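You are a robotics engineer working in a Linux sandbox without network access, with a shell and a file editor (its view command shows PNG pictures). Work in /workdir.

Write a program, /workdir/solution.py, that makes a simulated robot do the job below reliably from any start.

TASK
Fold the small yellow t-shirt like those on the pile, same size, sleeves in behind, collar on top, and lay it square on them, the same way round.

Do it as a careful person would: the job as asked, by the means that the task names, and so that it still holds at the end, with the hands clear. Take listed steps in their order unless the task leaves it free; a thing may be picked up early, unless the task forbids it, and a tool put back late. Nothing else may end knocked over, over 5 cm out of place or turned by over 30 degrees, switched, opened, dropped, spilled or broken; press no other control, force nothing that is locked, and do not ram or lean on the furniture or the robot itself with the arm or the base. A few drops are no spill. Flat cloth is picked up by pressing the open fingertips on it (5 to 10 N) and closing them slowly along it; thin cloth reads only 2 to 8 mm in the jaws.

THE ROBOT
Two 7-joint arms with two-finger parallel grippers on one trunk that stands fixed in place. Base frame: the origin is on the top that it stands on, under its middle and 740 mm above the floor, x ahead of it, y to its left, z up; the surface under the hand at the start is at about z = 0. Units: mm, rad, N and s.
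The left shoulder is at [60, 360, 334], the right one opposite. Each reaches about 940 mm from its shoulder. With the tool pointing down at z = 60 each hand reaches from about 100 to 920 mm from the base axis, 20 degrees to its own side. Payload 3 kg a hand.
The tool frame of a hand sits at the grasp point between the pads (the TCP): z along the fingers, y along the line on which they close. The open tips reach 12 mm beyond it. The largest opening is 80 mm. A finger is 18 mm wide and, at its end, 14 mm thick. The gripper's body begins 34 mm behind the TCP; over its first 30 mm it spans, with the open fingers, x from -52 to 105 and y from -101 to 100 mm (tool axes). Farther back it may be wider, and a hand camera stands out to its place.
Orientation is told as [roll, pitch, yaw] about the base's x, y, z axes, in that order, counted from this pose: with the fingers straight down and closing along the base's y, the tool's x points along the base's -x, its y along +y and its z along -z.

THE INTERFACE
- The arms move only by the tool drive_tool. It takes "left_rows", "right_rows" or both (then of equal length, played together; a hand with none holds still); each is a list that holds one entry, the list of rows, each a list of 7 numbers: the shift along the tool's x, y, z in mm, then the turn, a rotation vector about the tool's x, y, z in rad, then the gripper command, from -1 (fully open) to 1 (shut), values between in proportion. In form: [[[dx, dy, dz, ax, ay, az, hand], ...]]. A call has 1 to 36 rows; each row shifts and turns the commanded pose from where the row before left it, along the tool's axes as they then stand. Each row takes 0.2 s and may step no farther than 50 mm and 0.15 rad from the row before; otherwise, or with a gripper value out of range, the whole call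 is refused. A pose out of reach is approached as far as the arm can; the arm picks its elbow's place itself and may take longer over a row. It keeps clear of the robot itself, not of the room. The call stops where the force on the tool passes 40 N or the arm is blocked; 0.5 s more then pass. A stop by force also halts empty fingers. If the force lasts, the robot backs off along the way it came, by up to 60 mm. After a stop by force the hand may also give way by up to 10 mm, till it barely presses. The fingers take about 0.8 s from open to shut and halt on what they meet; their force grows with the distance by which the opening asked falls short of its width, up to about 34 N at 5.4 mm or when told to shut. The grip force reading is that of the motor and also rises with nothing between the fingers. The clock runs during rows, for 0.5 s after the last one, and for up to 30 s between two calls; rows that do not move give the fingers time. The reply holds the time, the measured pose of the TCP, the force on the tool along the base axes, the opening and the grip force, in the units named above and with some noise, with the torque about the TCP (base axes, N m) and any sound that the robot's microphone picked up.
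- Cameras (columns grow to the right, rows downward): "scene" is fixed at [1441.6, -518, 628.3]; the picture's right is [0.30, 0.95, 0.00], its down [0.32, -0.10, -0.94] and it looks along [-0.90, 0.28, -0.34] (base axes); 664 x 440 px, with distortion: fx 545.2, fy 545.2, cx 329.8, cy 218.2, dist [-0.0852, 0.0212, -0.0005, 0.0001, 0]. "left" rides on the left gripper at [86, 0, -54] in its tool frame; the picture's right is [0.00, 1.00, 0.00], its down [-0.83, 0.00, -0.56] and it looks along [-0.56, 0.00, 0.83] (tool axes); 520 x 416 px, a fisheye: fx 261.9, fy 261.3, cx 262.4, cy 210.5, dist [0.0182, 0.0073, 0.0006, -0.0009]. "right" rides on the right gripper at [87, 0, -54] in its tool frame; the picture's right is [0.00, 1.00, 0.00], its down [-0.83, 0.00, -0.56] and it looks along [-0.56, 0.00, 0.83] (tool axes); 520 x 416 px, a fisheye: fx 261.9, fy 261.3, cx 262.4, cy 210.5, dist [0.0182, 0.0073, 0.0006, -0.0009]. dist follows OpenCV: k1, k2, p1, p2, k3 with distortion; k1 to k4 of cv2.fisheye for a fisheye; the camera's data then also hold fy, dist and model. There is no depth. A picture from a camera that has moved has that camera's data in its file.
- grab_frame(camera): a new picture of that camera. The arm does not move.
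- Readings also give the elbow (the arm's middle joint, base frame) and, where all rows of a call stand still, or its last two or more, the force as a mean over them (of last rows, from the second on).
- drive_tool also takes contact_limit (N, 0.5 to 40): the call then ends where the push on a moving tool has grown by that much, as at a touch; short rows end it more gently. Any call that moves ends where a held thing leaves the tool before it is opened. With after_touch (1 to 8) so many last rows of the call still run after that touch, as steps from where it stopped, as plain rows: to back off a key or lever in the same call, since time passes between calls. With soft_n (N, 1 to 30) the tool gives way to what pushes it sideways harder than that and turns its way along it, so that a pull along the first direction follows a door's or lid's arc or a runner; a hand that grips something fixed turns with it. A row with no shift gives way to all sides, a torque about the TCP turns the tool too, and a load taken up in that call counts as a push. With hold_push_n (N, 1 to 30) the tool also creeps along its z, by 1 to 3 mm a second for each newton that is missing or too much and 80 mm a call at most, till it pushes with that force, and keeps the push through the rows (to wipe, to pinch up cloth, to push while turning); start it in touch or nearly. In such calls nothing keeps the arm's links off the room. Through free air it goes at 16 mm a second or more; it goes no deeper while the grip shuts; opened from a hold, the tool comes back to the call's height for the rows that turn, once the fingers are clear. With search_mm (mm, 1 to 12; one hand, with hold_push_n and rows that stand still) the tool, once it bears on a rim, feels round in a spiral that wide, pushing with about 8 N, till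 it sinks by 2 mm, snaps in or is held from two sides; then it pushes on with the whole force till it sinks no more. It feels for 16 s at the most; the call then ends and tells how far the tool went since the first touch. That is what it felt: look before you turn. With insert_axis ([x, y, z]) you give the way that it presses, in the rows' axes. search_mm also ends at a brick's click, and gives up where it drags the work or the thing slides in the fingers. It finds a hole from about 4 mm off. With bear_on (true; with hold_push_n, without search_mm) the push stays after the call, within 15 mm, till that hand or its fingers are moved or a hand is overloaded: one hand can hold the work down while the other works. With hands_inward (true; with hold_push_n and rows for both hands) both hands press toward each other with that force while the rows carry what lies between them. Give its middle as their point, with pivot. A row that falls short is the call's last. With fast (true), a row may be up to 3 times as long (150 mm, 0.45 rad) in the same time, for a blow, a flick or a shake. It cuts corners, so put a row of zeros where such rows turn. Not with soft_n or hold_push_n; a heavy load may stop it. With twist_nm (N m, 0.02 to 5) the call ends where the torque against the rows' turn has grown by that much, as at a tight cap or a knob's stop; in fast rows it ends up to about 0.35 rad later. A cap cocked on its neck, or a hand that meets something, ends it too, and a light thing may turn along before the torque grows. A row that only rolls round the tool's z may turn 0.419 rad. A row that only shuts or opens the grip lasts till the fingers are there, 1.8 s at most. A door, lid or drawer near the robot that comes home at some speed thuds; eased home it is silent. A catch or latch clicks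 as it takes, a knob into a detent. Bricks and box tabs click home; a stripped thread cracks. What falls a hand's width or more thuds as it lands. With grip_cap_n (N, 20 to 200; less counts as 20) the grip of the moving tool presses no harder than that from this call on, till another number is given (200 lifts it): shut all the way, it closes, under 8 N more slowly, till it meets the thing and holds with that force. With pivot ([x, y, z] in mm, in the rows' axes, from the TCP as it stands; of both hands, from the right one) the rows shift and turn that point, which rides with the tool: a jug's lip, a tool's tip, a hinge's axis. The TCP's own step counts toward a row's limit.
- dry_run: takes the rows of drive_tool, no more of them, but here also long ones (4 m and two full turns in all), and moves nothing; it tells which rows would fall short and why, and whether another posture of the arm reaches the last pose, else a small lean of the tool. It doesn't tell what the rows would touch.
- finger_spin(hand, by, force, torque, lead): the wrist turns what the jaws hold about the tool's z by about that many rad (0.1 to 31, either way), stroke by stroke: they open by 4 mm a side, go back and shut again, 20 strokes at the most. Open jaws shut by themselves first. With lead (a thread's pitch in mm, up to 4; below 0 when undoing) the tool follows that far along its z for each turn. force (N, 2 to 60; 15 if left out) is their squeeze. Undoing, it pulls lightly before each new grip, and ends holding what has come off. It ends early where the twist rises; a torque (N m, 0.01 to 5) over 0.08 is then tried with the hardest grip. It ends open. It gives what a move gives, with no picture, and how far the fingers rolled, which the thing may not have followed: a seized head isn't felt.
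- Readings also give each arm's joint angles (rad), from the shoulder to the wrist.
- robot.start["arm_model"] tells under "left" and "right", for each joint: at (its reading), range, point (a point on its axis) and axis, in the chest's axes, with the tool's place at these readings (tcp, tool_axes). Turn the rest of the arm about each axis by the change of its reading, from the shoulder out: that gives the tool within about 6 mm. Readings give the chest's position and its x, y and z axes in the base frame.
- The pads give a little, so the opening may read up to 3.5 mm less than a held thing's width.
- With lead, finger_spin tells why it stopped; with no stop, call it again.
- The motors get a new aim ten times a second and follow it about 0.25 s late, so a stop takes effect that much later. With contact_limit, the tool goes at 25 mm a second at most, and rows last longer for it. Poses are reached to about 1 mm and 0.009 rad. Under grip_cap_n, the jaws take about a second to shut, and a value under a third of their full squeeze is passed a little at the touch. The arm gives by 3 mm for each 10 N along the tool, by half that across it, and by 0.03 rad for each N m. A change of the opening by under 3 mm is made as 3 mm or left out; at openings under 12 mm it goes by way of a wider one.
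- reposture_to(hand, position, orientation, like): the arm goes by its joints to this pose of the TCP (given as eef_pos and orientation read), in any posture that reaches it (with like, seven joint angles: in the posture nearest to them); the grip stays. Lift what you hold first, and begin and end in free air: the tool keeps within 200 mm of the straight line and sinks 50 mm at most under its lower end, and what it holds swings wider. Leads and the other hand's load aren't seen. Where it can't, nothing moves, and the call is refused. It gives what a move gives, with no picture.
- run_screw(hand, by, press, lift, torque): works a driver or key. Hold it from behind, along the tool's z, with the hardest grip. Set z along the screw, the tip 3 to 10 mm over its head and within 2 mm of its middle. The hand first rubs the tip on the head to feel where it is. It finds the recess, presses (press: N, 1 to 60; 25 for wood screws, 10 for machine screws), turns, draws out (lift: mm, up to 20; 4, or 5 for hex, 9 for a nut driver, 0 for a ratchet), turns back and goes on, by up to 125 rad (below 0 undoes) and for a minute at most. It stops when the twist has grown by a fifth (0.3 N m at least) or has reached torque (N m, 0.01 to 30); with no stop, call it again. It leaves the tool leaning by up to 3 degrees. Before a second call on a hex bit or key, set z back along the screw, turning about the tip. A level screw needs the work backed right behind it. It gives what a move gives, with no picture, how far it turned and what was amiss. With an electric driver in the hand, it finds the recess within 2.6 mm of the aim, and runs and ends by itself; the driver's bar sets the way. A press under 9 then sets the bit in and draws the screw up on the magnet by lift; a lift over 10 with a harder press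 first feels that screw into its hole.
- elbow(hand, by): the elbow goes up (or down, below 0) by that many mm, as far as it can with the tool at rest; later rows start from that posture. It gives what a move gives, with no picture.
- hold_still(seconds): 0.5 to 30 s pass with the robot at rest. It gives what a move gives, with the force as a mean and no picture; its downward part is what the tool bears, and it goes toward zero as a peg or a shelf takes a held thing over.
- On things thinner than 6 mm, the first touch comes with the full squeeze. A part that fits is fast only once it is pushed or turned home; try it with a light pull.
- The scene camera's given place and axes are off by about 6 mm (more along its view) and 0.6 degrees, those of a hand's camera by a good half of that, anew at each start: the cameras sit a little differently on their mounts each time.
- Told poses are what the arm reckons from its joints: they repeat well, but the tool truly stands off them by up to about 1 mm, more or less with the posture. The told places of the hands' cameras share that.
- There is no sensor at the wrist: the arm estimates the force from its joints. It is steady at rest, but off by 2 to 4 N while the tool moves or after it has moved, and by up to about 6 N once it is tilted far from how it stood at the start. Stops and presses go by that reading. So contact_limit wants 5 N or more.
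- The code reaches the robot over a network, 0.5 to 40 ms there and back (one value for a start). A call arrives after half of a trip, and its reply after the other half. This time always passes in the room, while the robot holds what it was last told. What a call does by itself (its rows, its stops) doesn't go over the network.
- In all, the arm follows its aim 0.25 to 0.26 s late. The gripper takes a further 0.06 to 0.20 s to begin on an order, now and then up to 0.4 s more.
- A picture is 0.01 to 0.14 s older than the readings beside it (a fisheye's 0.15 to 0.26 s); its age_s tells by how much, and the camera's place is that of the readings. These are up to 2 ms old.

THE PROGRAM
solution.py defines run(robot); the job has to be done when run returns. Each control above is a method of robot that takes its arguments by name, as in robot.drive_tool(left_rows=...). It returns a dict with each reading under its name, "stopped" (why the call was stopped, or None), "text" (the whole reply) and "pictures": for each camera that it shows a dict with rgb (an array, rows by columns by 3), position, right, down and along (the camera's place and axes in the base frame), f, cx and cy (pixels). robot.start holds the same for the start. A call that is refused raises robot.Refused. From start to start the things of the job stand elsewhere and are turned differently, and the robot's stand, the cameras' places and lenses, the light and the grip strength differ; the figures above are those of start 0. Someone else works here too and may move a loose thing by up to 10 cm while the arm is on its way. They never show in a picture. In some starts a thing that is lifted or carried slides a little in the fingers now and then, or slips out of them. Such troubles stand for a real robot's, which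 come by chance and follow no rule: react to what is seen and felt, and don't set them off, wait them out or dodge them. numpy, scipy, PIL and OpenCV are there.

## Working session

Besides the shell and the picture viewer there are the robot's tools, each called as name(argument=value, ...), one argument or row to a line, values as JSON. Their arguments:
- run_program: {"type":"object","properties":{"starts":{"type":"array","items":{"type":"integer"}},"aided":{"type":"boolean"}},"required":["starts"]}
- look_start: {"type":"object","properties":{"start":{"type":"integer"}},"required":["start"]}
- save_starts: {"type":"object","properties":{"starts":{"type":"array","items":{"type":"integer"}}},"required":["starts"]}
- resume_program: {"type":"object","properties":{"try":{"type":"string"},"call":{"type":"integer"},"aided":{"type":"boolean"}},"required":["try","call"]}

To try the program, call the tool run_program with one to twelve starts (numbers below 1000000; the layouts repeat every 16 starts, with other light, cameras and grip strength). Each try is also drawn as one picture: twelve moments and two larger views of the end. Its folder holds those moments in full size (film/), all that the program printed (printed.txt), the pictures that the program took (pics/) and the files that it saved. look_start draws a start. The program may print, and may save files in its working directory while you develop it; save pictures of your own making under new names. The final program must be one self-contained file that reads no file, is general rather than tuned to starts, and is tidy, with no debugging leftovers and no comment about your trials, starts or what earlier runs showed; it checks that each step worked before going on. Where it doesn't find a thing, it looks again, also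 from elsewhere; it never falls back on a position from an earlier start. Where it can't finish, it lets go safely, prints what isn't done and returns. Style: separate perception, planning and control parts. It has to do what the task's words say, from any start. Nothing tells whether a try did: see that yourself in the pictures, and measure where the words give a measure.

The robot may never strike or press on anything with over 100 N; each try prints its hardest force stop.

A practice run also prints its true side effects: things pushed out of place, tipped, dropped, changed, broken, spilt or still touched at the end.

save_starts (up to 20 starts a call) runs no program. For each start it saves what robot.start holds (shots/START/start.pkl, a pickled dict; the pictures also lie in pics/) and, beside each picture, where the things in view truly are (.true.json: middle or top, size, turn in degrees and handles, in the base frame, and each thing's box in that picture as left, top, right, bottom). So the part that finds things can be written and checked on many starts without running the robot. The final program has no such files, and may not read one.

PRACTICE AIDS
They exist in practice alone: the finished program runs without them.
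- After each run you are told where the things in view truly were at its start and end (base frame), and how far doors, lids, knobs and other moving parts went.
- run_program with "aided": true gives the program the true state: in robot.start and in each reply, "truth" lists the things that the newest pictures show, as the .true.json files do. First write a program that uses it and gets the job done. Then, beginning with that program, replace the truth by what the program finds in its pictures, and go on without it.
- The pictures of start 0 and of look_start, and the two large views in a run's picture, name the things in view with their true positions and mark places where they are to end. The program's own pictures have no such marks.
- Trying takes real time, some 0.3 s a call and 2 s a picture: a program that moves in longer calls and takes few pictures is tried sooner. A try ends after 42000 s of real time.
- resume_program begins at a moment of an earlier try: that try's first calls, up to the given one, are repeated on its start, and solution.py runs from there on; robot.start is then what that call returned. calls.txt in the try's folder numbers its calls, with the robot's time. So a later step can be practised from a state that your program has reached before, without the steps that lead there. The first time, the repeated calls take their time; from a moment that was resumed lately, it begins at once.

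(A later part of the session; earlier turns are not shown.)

run_program(
  starts=[1,4,6,11,13,15],
  aided=true,
)

```text
start 1: the program ran to its end; ended at 81 s after 35 calls; force stops 1, the hardest at 47 N; side effects: none; picture: runs/009_start1/film.png
truly, at the start (base frame, mm): small yellow t-shirt middle [283.0, 193.0, 22.0], its own corners (two of the hem, then the upper outer ends) [[338.0, 201.0, 3.0], [278.0, 189.0, 2.0], [269.0, 262.0, 1.0], [293.0, 70.0, 2.0]], the middle of its top edge [229.0, 173.0, 2.0], 22% lying open; folded white t-shirt middle [324.0, 456.0, 31.0], turned 86.0 degrees; folded red t-shirt middle [314.0, 468.0, 10.0], turned 83.0 degrees
truly, at the end (base frame, mm): small yellow t-shirt middle [261.0, -14.0, 13.0], its own corners (two of the hem, then the upper outer ends) [[387.0, 107.0, 2.0], [243.0, 249.0, 9.0], [318.0, 12.0, 1.0], [313.0, -221.0, 6.0]], the middle of its top edge [278.0, -183.0, 16.0], 38% lying open; folded white t-shirt middle [324.0, 456.0, 31.0], turned 86.0 degrees; folded red t-shirt middle [314.0, 468.0, 10.0], turned 83.0 degrees

start 4: the program ran to its end; ended at 71 s after 35 calls; force stops 0; side effects: none; picture: runs/009_start4/film.png
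truly, at the start (base frame, mm): small yellow t-shirt middle [319.0, 73.0, 22.0], its own corners (two of the hem, then the upper outer ends) [[369.0, 98.0, 3.0], [315.0, 67.0, 2.0], [284.0, 134.0, 1.0], [367.0, -40.0, 2.0]], the middle of its top edge [274.0, 37.0, 2.0], 22% lying open; folded white t-shirt middle [291.0, 416.0, 31.0], turned 117.0 degrees; folded red t-shirt middle [279.0, 422.0, 10.0], turned 115.0 degrees
truly, at the end (base frame, mm): small yellow t-shirt middle [286.0, 31.0, 9.0], its own corners (two of the hem, then the upper outer ends) [[323.0, 98.0, 6.0], [170.0, 249.0, 22.0], [449.0, 125.0, 1.0], [267.0, -192.0, 15.0]], the middle of its top edge [381.0, -106.0, 2.0], 57% lying open; folded white t-shirt middle [291.0, 416.0, 31.0], turned 117.0 degrees; folded red t-shirt middle [279.0, 422.0, 10.0], turned 115.0 degrees

start 6: the program ran to its end; ended at 56 s after 35 calls; force stops 0; side effects: none; picture: runs/009_start6/film.png
truly, at the start (base frame, mm): small yellow t-shirt middle [280.0, 208.0, 22.0], its own corners (two of the hem, then the upper outer ends) [[330.0, 232.0, 3.0], [276.0, 202.0, 2.0], [247.0, 270.0, 1.0], [326.0, 94.0, 2.0]], the middle of its top edge [235.0, 172.0, 2.0], 22% lying open; folded white t-shirt middle [299.0, 481.0, 31.0], turned 85.0 degrees; folded red t-shirt middle [289.0, 494.0, 10.0], turned 82.0 degrees
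truly, at the end (base frame, mm): small yellow t-shirt middle [269.0, 229.0, 23.0], its own corners (two of the hem, then the upper outer ends) [[343.0, 250.0, 2.0], [290.0, 215.0, 1.0], [190.0, 210.0, 2.0], [201.0, 155.0, 6.0]], the middle of its top edge [226.0, 183.0, 23.0], 20% lying open; folded white t-shirt middle [299.0, 481.0, 31.0], turned 85.0 degrees; folded red t-shirt middle [289.0, 494.0, 10.0], turned 82.0 degrees

start 11: the program ran to its end; ended at 80 s after 35 calls; force stops 0; side effects: none; picture: runs/009_start11/film.png
truly, at the start (base frame, mm): small yellow t-shirt middle [302.0, 200.0, 22.0], its own corners (two of the hem, then the upper outer ends) [[342.0, 238.0, 3.0], [300.0, 193.0, 2.0], [251.0, 248.0, 1.0], [381.0, 105.0, 2.0]], the middle of its top edge [270.0, 152.0, 2.0], 22% lying open; folded white t-shirt middle [349.0, 407.0, 31.0], turned 86.0 degrees; folded red t-shirt middle [339.0, 420.0, 10.0], turned 83.0 degrees
truly, at the end (base frame, mm): small yellow t-shirt middle [240.0, -48.0, 12.0], its own corners (two of the hem, then the upper outer ends) [[332.0, 84.0, 2.0], [177.0, 198.0, 2.0], [352.0, -49.0, 1.0], [234.0, -227.0, 1.0]], the middle of its top edge [197.0, -183.0, 3.0], 36% lying open; folded white t-shirt middle [349.0, 407.0, 31.0], turned 86.0 degrees; folded red t-shirt middle [339.0, 420.0, 10.0], turned 83.0 degrees

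start 13: the program ran to its end; ended at 82 s after 35 calls; force stops 0; side effects: none; picture: runs/009_start13/film.png
truly, at the start (base frame, mm): small yellow t-shirt middle [274.0, 73.0, 22.0], its own corners (two of the hem, then the upper outer ends) [[327.0, 89.0, 3.0], [269.0, 68.0, 2.0], [250.0, 139.0, 1.0], [301.0, -47.0, 2.0]], the middle of its top edge [223.0, 45.0, 2.0], 22% lying open; folded white t-shirt middle [333.0, 419.0, 31.0], turned 66.0 degrees; folded red t-shirt middle [328.0, 425.0, 10.0], turned 64.0 degrees
truly, at the end (base frame, mm): small yellow t-shirt middle [291.0, 11.0, 8.0], its own corners (two of the hem, then the upper outer ends) [[427.0, -183.0, 2.0], [468.0, 115.0, 2.0], [264.0, 268.0, 13.0], [214.0, -196.0, 8.0]], the middle of its top edge [207.0, 33.0, 2.0], 59% lying open; folded white t-shirt middle [333.0, 419.0, 31.0], turned 66.0 degrees; folded red t-shirt middle [328.0, 425.0, 10.0], turned 64.0 degrees

start 15: the program ran to its end; ended at 76 s after 35 calls; force stops 0; side effects: none; picture: runs/009_start15/film.png
truly, at the start (base frame, mm): small yellow t-shirt middle [297.0, 238.0, 22.0], its own corners (two of the hem, then the upper outer ends) [[352.0, 239.0, 3.0], [291.0, 234.0, 2.0], [291.0, 308.0, 1.0], [291.0, 115.0, 2.0]], the middle of its top edge [241.0, 224.0, 2.0], 22% lying open; folded white t-shirt middle [238.0, 542.0, 31.0], turned 98.0 degrees; folded red t-shirt middle [224.0, 543.0, 10.0], turned 95.0 degrees
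truly, at the end (base frame, mm): small yellow t-shirt middle [280.0, 40.0, 11.0], its own corners (two of the hem, then the upper outer ends) [[313.0, -179.0, 21.0], [279.0, -123.0, 10.0], [259.0, 208.0, 1.0], [399.0, 29.0, 1.0]], the middle of its top edge [244.0, 187.0, 1.0], 49% lying open; folded white t-shirt middle [238.0, 542.0, 31.0], turned 98.0 degrees; folded red t-shirt middle [224.0, 543.0, 10.0], turned 95.0 degrees
```

```bash
cd /workdir; python3 dev/views.py 009 0.9 2 4; cut -c1-170 runs/009_start1/log.txt; for s in 4 6 11 13 15; do echo == $s; grep -E '!!|~|shut|^L|^ #' runs/009_start$s/log.txt | cut -c1-150; grep stretch runs/009_start$s/log.txt | tail -2; done
```

```text
   truth [[338, 201, 3], [278, 189, 2], [269, 262, 1], [293, 70, 2]] neck [229, 173, 2] open 0.22 top 65.0
touch #5 t=14.0 real=27 r: [184, 197, 15] F[0.8, -2.1, 0.8] w44.0
shut #6 t=20.4 real=81 r: [184, 196, 15] F[1.4, -2.9, 2.5] w4.5
   truth [[355, 42, 1], [283, 150, 7], [355, -49, 1], [372, -180, 2]] neck [334, -227, 31] open 0.34 top 88.0
touch #11 t=35.7 real=178 l: [281, 129, 16] F[0.6, 0.7, 2.4] w44.0
   !! #12 stopped in row 3 (left hand): the force on the tool passed its limit at 47 N (the readings are from after the stop); the [282.1, 128.4, 15.5] [329.5, -250.2, 70
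shut #12 t=39.0 real=198 l: [282, 128, 16] F[0.1, 1.3, 8.7] w4.2
hang #14 t=44.2 real=224 l: [328, -219, 601] F[2.5, 1.0, -1.2] w4.0
   truth [[284, -231, 343], [317, -211, 585], [362, -199, 293], [449, -243, 141]] neck [320, -319, 193] open 0.16 top 609.0
   truth [[310, 156, 2], [315, 295, 77], [367, 52, 1], [448, -51, 3]] neck [301, -104, 4] open 0.44 top 84.0
L 412.57564656369647
touch #20 t=55.2 real=280 r: [286, -126, 16] F[-0.9, -1.7, 2.1] w43.7
shut #21 t=61.8 real=314 r: [286, -126, 16] F[-2.1, -1.2, 5.1] w5.4
up #22 t=64.5 real=329 l: [380, 186, 430] F[1.6, 0.8, 0.3] w3.9 r: [378, -186, 430] F[-1.3, -1.7, -1.0] w4.4
stretch #23 t=65.2 real=333 l: [379, 192, 429] F[1.4, -0.7, 0.5] w3.9 r: [379, -192, 430] F[-1.4, -0.8, 0.1] w4.4
stretch #24 t=66.0 real=336 l: [379, 198, 430] F[0.9, -0.5, 0.3] w3.9 r: [379, -199, 430] F[-0.7, -1.2, -1.1] w4.4
stretch #25 t=66.7 real=339 l: [380, 204, 429] F[1.0, -0.9, 0.6] w3.9 r: [379, -205, 430] F[-1.7, -1.3, 0.2] w4.4
stretch #26 t=67.4 real=342 l: [379, 210, 430] F[1.3, -0.5, 0.0] w3.9 r: [378, -210, 431] F[0.7, -0.7, -0.9] w4.4
stretch #27 t=68.1 real=346 l: [380, 216, 430] F[0.6, -0.2, 0.2] w3.9 r: [379, -217, 430] F[-1.5, 1.2, -0.2] w4.4
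stretch #28 t=68.8 real=350 l: [379, 222, 429] F[0.7, -1.0, 0.2] w3.9 r: [379, -222, 430] F[-1.4, -0.6, -1.1] w4.4
stretch #29 t=69.6 real=353 l: [379, 228, 429] F[1.2, -0.8, 0.0] w3.9 r: [379, -228, 430] F[0.2, -0.2, -0.8] w4.4
stretch #30 t=70.3 real=356 l: [379, 234, 429] F[1.9, -1.3, -0.1] w3.9 r: [379, -234, 430] F[-1.1, 1.2, 0.0] w4.4
   truth [[398, 100, 179], [379, 251, 418], [371, 7, 216], [417, -221, 266]] neck [380, -204, 367] open 0.14 top 437.0
   truth [[387, 107, 2], [243, 249, 9], [318, 12, 1], [313, -221, 6]] neck [278, -183, 16] open 0.38 top 38.0
 #35 t=81.2 real=391 l: [400, 380, 380] F[1.3, 0.4, -0.1] w79.9 r: [378, 0, 481] F[-0.8, -4.1, 0.8] w80.0
== 4
shut #6 t=12.6 real=36 r: [232, 42, 16] F[1.3, 1.4, 3.9] w4.7
shut #12 t=28.7 real=137 l: [338, 102, 17] F[0.4, 0.1, 4.2] w3.8
L 349.24043657216095
shut #21 t=54.0 real=277 r: [277, -69, 17] F[0.7, 1.2, 3.3] w3.3
 #35 t=70.7 real=345 l: [400, 376, 381] F[0.1, 0.3, 0.3] w79.6 r: [380, 0, 479] F[0.1, 1.2, 0.2] w80.0
stretch #29 t=61.6 real=313 l: [380, 192, 429] F[0.4, -0.2, 0.0] w3.7 r: [380, -196, 430] F[0.4, 1.0, -0.4] w3.3
stretch #30 t=62.3 real=316 l: [380, 198, 430] F[1.2, -1.2, -1.4] w3.7 r: [379, -202, 430] F[0.2, 1.9, -0.7] w3.3
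== 6
shut #6 t=14.7 real=37 r: [197, 188, 18] F[-0.2, -1.7, 4.2] w4.9
   !! short #7 {'right': ([330.0, -250.0, 70.0], [197.0, 187.0, 212.0], [0.7, 0.2, 0.6, 2.2, 0.1, 0.6, 0.8])}
   !! short #10 {'left': ([358.0, 225.0, 34.0], [369.0, 147.0, 283.0], [-0.2, -0.5, 0.7, 2.6, 0.4, 1.2, 0.2])}
shut #12 t=22.9 real=98 l: [369, 147, 283] F[-0.2, 0.3, 1.8] w43.9
   !! short #13 {'right': ([400.0, -620.0, 350.0], [214.0, 125.0, 203.0], [0.7, 0.1, 0.6, 2.4, -0.1, 0.7, 0.9]), 'left': ([330.0, 0.0, 600.0], [367.0,
   !! short #14 {'left': ([330.0, -220.0, 600.0], [367.0, 148.0, 271.0], [-0.2, -0.5, 0.8, 2.6, 0.4, 1.1, 0.2])}
   !! short #16 {'left': ([330.0, 280.0, 80.0], [367.0, 148.0, 271.0], [-0.2, -0.5, 0.8, 2.6, 0.4, 1.1, 0.2])}
   !! short #17 {'right': ([380.0, -120.0, 420.0], [214.0, 125.0, 202.0], [0.7, 0.1, 0.6, 2.3, -0.1, 0.7, 0.9])}
L 336.9477973037514
   !! short #19 {'right': ([169.0, 225.0, 34.0], [214.0, 125.0, 202.0], [0.7, 0.1, 0.6, 2.3, -0.1, 0.7, 0.9])}
shut #21 t=36.3 real=125 r: [187, 183, 88] F[0.7, -0.2, 0.7] w0.0
   !! short #22 {'left': ([380.0, 148.0, 430.0], [372.0, 148.0, 337.0], [0.5, -0.5, 0.1, 2.6, 0.1, 1.1, -0.1]), 'right': ([380.0, -148.0, 430.0], [251
   !! short #23 {'left': ([380.0, 154.0, 430.0], [374.0, 150.0, 349.0], [0.5, -0.5, 0.1, 2.6, 0.1, 1.1, -0.1]), 'right': ([380.0, -154.0, 430.0], [251
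   !! short #24 {'left': ([380.0, 160.0, 430.0], [374.0, 150.0, 359.0], [0.5, -0.6, 0.1, 2.5, 0.1, 1.2, -0.1]), 'right': ([380.0, -160.0, 430.0], [253
 #35 t=56.5 real=172 l: [400, 379, 379] F[0.8, 0.9, 0.0] w80.0 r: [381, 0, 480] F[-0.2, -2.4, -0.3] w80.0
stretch #29 t=46.6 real=143 l: [380, 190, 429] F[1.1, -0.4, -0.6] w0.0 r: [382, -190, 429] F[1.3, 0.9, -0.2] w0.0
stretch #30 t=47.4 real=143 l: [380, 197, 429] F[0.4, -0.6, -0.6] w0.0 r: [381, -196, 429] F[0.8, 1.2, -0.6] w0.0
== 11
shut #6 t=13.5 real=35 r: [218, 152, 15] F[0.1, 1.1, 2.8] w4.4
shut #12 t=34.5 real=195 l: [321, 110, 20] F[1.4, -1.3, 4.3] w5.9
L 349.92514107586686
shut #21 t=60.6 real=339 r: [287, -68, 19] F[0.6, 1.2, 3.4] w5.9
 #35 t=79.6 real=427 l: [397, 378, 381] F[0.5, -0.4, -0.3] w79.9 r: [379, 0, 479] F[-1.2, -1.7, 0.6] w79.9
stretch #29 t=70.5 real=393 l: [378, 196, 430] F[1.1, -3.4, -0.4] w5.5 r: [379, -196, 430] F[0.5, 3.3, 0.3] w3.7
stretch #30 t=71.3 real=396 l: [378, 200, 430] F[0.8, -5.5, 0.2] w5.5 r: [380, -201, 430] F[1.1, 5.2, 0.2] w3.7
== 13
shut #6 t=16.7 real=55 r: [362, 72, 16] F[0.2, 1.4, 2.6] w5.6
shut #12 t=39.0 real=180 l: [314, 62, 16] F[-1.2, 2.3, 4.3] w4.0
L 413.1552839340644
shut #21 t=62.1 real=302 r: [343, -126, 16] F[0.3, 0.6, 6.4] w4.7
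 #35 t=82.0 real=398 l: [398, 381, 379] F[-0.6, -0.6, -0.5] w80.0 r: [384, 1, 479] F[-0.8, -0.3, -1.2] w80.0
stretch #29 t=69.9 real=356 l: [378, 230, 430] F[-3.3, -2.5, 1.0] w4.0 r: [382, -228, 429] F[-0.8, 4.8, -0.6] w4.3
stretch #30 t=70.6 real=361 l: [377, 235, 430] F[-3.3, -4.1, 0.8] w4.0 r: [383, -233, 429] F[-0.5, 6.3, -1.2] w4.3
== 15
shut #6 t=17.1 real=30 r: [390, 213, 15] F[-0.2, 0.4, 1.9] w4.9
shut #12 t=35.4 real=141 l: [383, 118, 19] F[0.3, -0.3, 7.9] w4.5
L 354.1643221901308
shut #21 t=59.0 real=289 r: [308, -74, 18] F[0.6, -1.8, 3.2] w5.2
 #35 t=76.3 real=359 l: [398, 380, 380] F[0.2, 1.6, -0.9] w79.4 r: [381, 4, 479] F[-2.2, 0.1, 0.7] w80.1
stretch #29 t=67.3 real=329 l: [377, 200, 430] F[1.6, -1.8, 1.9] w4.5 r: [381, -195, 431] F[-0.4, 2.2, -0.7] w2.4
stretch #30 t=68.1 real=332 l: [377, 206, 430] F[-0.6, -3.2, 1.1] w4.5 r: [381, -201, 431] F[-0.8, 4.4, -0.3] w2.4
```

View /workdir/tmp/a.png

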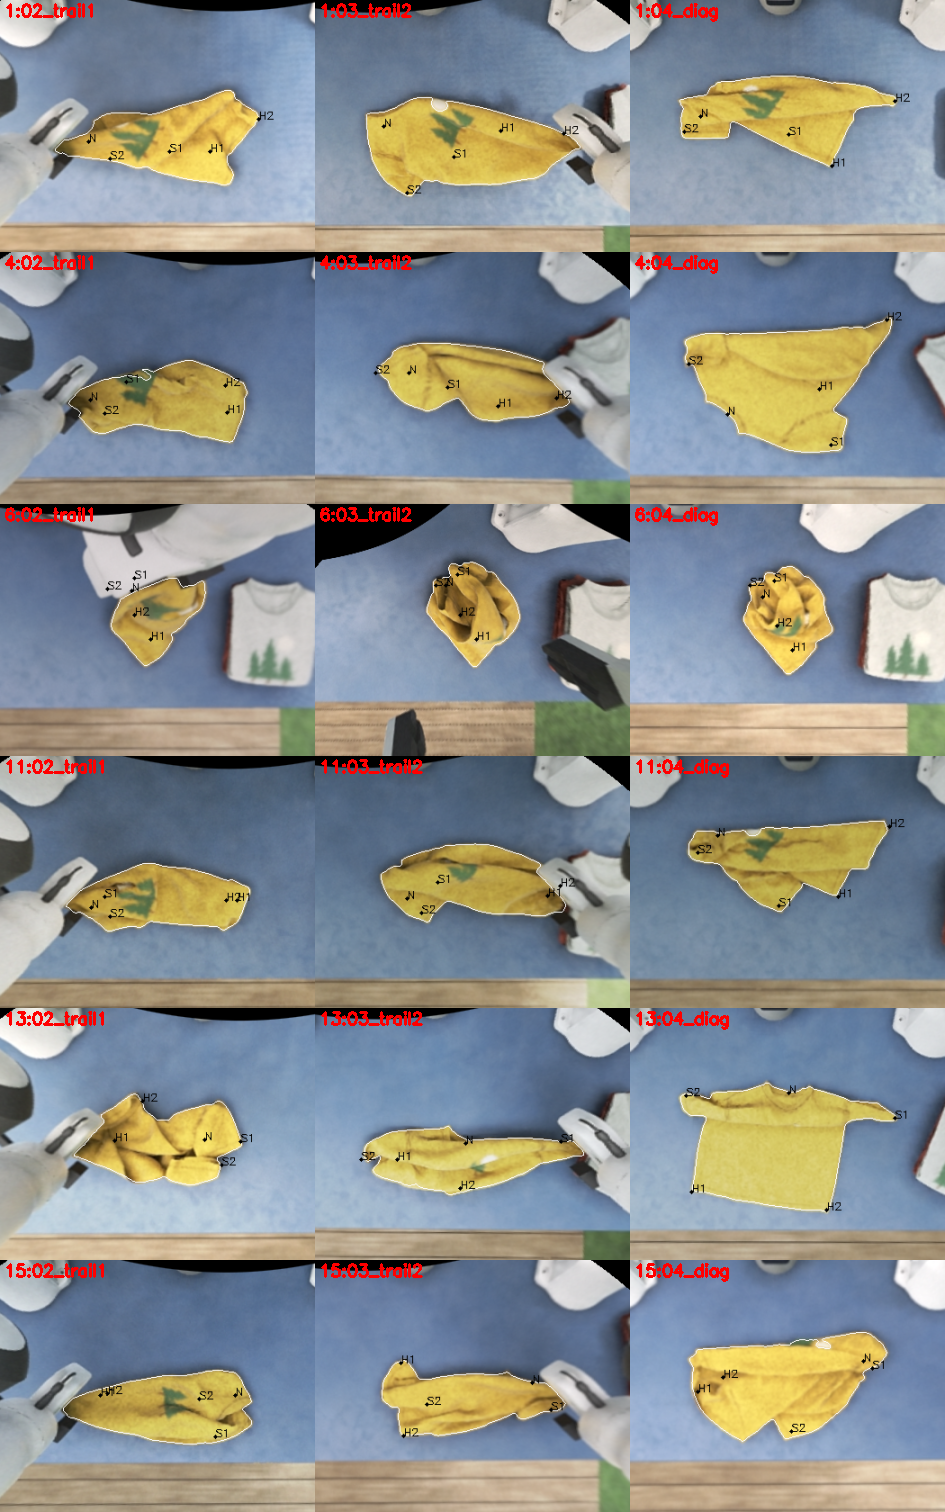

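```bash
cd /workdir; ls; ls src dev; cat src/10_geometry.py src/35_kinematics.py src/40_control.py
```

```text
dev
pics
runs
shots
solution.py
src
start0
tmp
dev:
b.sh
base.py
build.py
cam.py
dbg.py
e1.py
e2.py
e3.py
e4.py
e5.py
e6.py
e7.py
fake.py
iksim.py
kin.py
lib7.py
pics.py
tools.py
views.py

src:
10_geometry.py
35_kinematics.py
40_control.py
import numpy as np
import cv2
from scipy import ndimage
from scipy.spatial.transform import Rotation

HANDS = ("left", "right")
OTHER = {"left": "right", "right": "left"}
SHOULDER = {"left": np.array([60.0, 360.0, 334.0]), "right": np.array([60.0, -360.0, 334.0])}
DOWN = np.diag([-1.0, 1.0, -1.0])


class Trouble(Exception):
    """A step did not go as planned."""


# ---------------------------------------------------------------- geometry

def norm(v):
    return np.linalg.norm(v, axis=-1)


def unit(v):
    v = np.asarray(v, float)
    return v / np.maximum(norm(v), 1e-9)[..., None]


def perp(v):
    return np.array([-v[1], v[0]])


def heading(angle):
    return np.array([np.cos(angle), np.sin(angle)])


def angle_of(v):
    return np.arctan2(v[1], v[0])


def wrap(angle, period=2 * np.pi):
    return (angle + period / 2) % period - period / 2


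def at(xy, z):
    return np.array([xy[0], xy[1], z], float)


def rpy(roll=0.0, pitch=0.0, yaw=0.0):
    return Rotation.from_euler("xyz", [roll, pitch, yaw]).as_matrix() @ DOWN


def turn_about(axis, angle):
    x, y, z = axis
    k = np.array([[0, -z, y], [z, 0, -x], [-y, x, 0]])
    return np.eye(3) + np.sin(angle) * k + (1 - np.cos(angle)) * k @ k


def turn_between(a, b):
    """Rotation vector, in the axes of frame a, that leads to frame b."""
    return Rotation.from_matrix(a.T @ b).as_rotvec()


# ---------------------------------------------------------------- planning: arm postures

ELBOW_LIMIT = -138.0        # the wall stands close behind the shoulders
HAND_BODY = np.array([[x, y, z] for x in (-32, 32) for y in (-101, 101) for z in (-38, -95)]
                     + [[108, 0, -40], [-54, 0, -34]], float)
LEANS = np.array([(a, b) for a in np.arange(-0.8, 0.81, 0.05) for b in np.arange(-0.8, 0.81, 0.05)])
LEAN_TURNS = Rotation.from_euler("XY", LEANS).as_matrix()


def lean_costs(hand, pos, frame):
    """Cost of each lean of the hand: a cramped or stretched arm, the elbow near the wall,
    the hand's body near the table or an arm's foot, and fingertips that are not level."""
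    frames = frame @ LEAN_TURNS
    along = frames[:, :, 2]
    wrist = pos - 207 * along - SHOULDER[hand]
    wrist -= 88 * unit(wrist - (wrist * along).sum(1, keepdims=True) * along)
    span = norm(wrist)
    rise = np.arccos(np.clip((327**2 + span**2 - 393**2) / (2 * 327 * span), -1, 1))
    upper_arm = np.arctan2(norm(wrist[:, :2]), wrist[:, 2]) - rise
    elbow_x = SHOULDER[hand][0] + 327 * np.sin(upper_arm) * unit(wrist[:, :2])[:, 0]
    strain = np.maximum.reduce([290 - span, 1.5 * (span - 650), -85 - elbow_x, np.zeros_like(span)])
    body = pos + np.einsum("nij,kj->nki", frames, HAND_BODY)
    touch = np.maximum(14 - body[:, :, 2].min(1), 0)
    for foot in SHOULDER.values():
        touch += np.maximum(125 - norm(body[:, :, :2] - foot[:2]).min(1), 0) / 3
    level = 1 + 60 * np.exp(-(max(pos[2] - 30, 0) / 45) ** 2)
    return level * LEANS[:, 0] ** 2 + LEANS[:, 1] ** 2 + (strain / 40) ** 2 + (touch / 6) ** 2


def leaned(hand, pos, frame):
    cost = lean_costs(hand, pos, frame)
    best = LEANS[np.argmin(cost)]
    weight = np.exp((cost.min() - cost) / 0.01) * (norm(LEANS - best) < 0.16)
    return frame @ Rotation.from_euler("XY", weight @ LEANS / weight.sum()).as_matrix()


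def middle_yaw(hand, xy):
    return angle_of(np.asarray(xy[:2]) - SHOULDER[hand][:2]) + (0.4 if hand == "right" else -0.4)


def hand_yaw(hand, xy, closing):
    """Of the two yaws that close the fingers along a line, the one nearer the middle of the wrist's range."""
    middle = middle_yaw(hand, xy)
    return middle + wrap(angle_of(closing) - np.pi / 2 - middle, np.pi)


class Chain:
    """One arm's kinematics, to foresee where its elbow will go."""

    def __init__(self, model, chest):
        self.rest = np.array(model["at"])
        self.points = np.array(model["point"]) + chest
        self.axes = unit(model["axis"])
        self.tcp = np.array(model["tcp"]) + chest
        self.frame = Rotation.from_matrix(np.array(model["tool_axes"]).T).as_matrix()
        self.range = np.array(model["range"])

    def forward(self, joints):
        turn, shift = np.eye(3), np.zeros(3)
        points, axes = np.zeros((7, 3)), np.zeros((7, 3))
        for i in range(7):
            points[i], axes[i] = turn @ self.points[i] + shift, turn @ self.axes[i]
            step = turn_about(self.axes[i], joints[i] - self.rest[i])
            shift = shift + turn @ (self.points[i] - step @ self.points[i])
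            turn = turn @ step
        return turn @ self.tcp + shift, turn @ self.frame, points, axes

    def follow(self, joints, poses):
        """The elbow's places along a list of poses, with the least joint motion."""
        joints, elbows = np.array(joints), []
        for pos, frame, _ in poses:
            for share in (0.5, 1.0, 1.0):
                p, f, points, axes = self.forward(joints)
                jac = np.vstack([np.cross(axes, p - points).T / 1000, axes.T])
                error = share * np.r_[(pos - p) / 1000, f @ turn_between(f, frame)]
                joints = joints + jac.T @ np.linalg.solve(jac @ jac.T + 1e-4 * np.eye(6), error)
                joints = np.clip(joints, self.range[:, 0], self.range[:, 1])
            elbows.append(points[3])
        return np.array(elbows)


# ---------------------------------------------------------------- control

MAX_ROWS, MAX_STEP, MAX_TURN = 36, 49.0, 0.146
SHUT, OPEN = 0.0, 80.0


class Arms:
    """Moves the hands through waypoints in the base frame."""

    def __init__(self, robot):
        self.robot = robot
        self.state = dict(robot.start)
        chest = np.array(self.state["chest position"])
        self.chain = {h: Chain(robot.start["arm_model"][h], chest) for h in HANDS}
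        self.aim, self.yaw, self.gap = {}, {}, {}
        for hand in HANDS:
            self.gap[hand] = SHUT if self.state[hand + "_grasp_force"] > 10 else self.width(hand)
            self.take_reading(hand)
        self.pitch = {h: 0.0 for h in HANDS}

    def pos(self, hand):
        return np.array(self.state[hand + "_eef_pos"], float)

    def width(self, hand):
        return self.state[hand + "_grip_width"]

    def force(self, hand):
        return np.array(self.state[hand + "_ft_force"], float)

    def take_reading(self, hand):
        frame = rpy(*self.state[hand + "_orientation"])
        self.aim[hand] = (self.pos(hand), frame)
        near = self.yaw.get(hand, middle_yaw(hand, self.pos(hand)))
        self.yaw[hand] = near + wrap(angle_of(frame[:2, 1]) - np.pi / 2 - near)

    def picture(self, camera):
        return self.robot.grab_frame(camera=camera)["pictures"][camera]

    def move(self, ways, speed=240.0, **options):
        """ways: for each hand the same number of waypoints, dicts of pos, yaw, pitch and gap;
        what is left out stays. The hands lean by themselves where their arms need it."""
        now = {h: np.r_[self.aim[h][0], self.yaw[h], self.pitch[h]] for h in ways}
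        gaps = dict(self.gap)
        poses = {h: [] for h in ways}
        for points in zip(*ways.values()):
            goal = {h: np.r_[w.get("pos", now[h][:3]), w.get("yaw", now[h][3]), w.get("pitch", now[h][4])]
                    for h, w in zip(ways, points)}
            step = min(0.2 * points[0].get("speed", speed), MAX_STEP)
            count = max(max(norm(goal[h][:3] - now[h][:3]) / step, norm(goal[h][3:] - now[h][3:]) / 0.135)
                        for h in ways)
            count = max(int(np.ceil(count - 1e-6)), 1)
            for hand, way in zip(ways, points):
                gaps[hand] = way.get("gap", gaps[hand])
                for v in np.linspace(now[hand], goal[hand], count + 1)[1:]:
                    poses[hand].append((v[:3], leaned(hand, v[:3], rpy(0, v[4], v[3])), gaps[hand]))
            now = goal
        for hand in ways:
            self.yaw[hand], self.pitch[hand] = now[hand][3:]
        return self.play(self.subdivided(poses), **options)

    def subdivided(self, poses):
        """Adds rows where a change of lean would turn a hand too fast."""
        last = {h: self.aim[h] for h in poses}
        out = {h: [] for h in poses}
        for row in zip(*poses.values()):
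            turns = [turn_between(last[h][1], pose[1]) for h, pose in zip(poses, row)]
            count = max(int(np.ceil(max(norm(t) for t in turns) / MAX_TURN)), 1)
            for hand, (pos, frame, gap), turn in zip(poses, row, turns):
                p, f = last[hand]
                for share in np.arange(1, count + 1) / count:
                    out[hand].append((p + (pos - p) * share, f @ Rotation.from_rotvec(turn * share).as_matrix(), gap))
                last[hand] = (pos, frame)
        return out

    def play(self, poses, **options):
        """Plays the rows; pauses to raise an elbow that would otherwise swing to the wall."""
        raised = set()
        while any(poses.values()):
            count, risky = min(MAX_ROWS, len(next(iter(poses.values())))), None
            for hand in poses:
                elbows = self.chain[hand].follow(self.state[hand + "_joint angles"], poses[hand][:count])
                bad = np.flatnonzero(elbows[:, 0] < min(ELBOW_LIMIT, self.state[hand + "_elbow"][0] - 3))
                if len(bad):
                    count, risky = bad[0], hand
            if count:
                raised.clear()
                if not self.drive({h: p[:count] for h, p in poses.items()}, **options):
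                    return False
                poses = {h: p[count:] for h, p in poses.items()}
            if risky in raised:
                self.take_reading(risky)
                raise Trouble("the %s elbow would meet the wall" % risky)
            if risky:
                self.state.update(self.robot.elbow(hand=risky, by=250))
                raised.add(risky)
        return True

    def drive(self, poses, **options):
        rows = {}
        for hand, sequence in poses.items():
            p, f = self.aim[hand]
            listed = []
            for pos, frame, gap in sequence:
                grip = np.clip(1 - gap / 40, -1, 1)
                listed.append([float(v) for v in (*(f.T @ (pos - p)), *turn_between(f, frame), grip)])
                p, f = pos, frame
            rows[hand + "_rows"] = [listed]
            self.aim[hand], self.gap[hand] = (p, f), gap
        self.state.update(self.robot.drive_tool(**rows, **options))
        arrived = not self.state["stopped"]
        for hand in poses:
            short = norm(self.aim[hand][0] - self.pos(hand)) > 8
            if short or self.state["stopped"] or "hold_push_n" in options:
                self.take_reading(hand)
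            arrived &= not short
        return arrived

    def stay(self, hands, gaps, **options):
        """Holds the hands still for one row for each opening given."""
        return self.drive({h: [(*self.aim[h], self.gap[h] if g is None else g) for g in gaps] for h in hands}, **options)

    def straighten(self, hand):
        """Brings an arm whose joints have drifted back to the posture with its elbow on top."""
        joints = self.state[hand + "_joint angles"]
        if abs(joints[2]) < 0.9:
            return
        side = 1 if hand == "right" else -1
        pos = self.pos(hand)
        bearing = angle_of(pos[:2] - SHOULDER[hand][:2])
        like = [side * bearing, -0.4, 0, joints[3], 0, 1.4, side * (bearing - self.yaw[hand])]
        try:
            self.state.update(self.robot.reposture_to(
                hand=hand, position=pos.tolist(), orientation=self.state[hand + "_orientation"],
                like=[float(v) for v in like]))
        except self.robot.Refused:
            return
        self.take_reading(hand)
```

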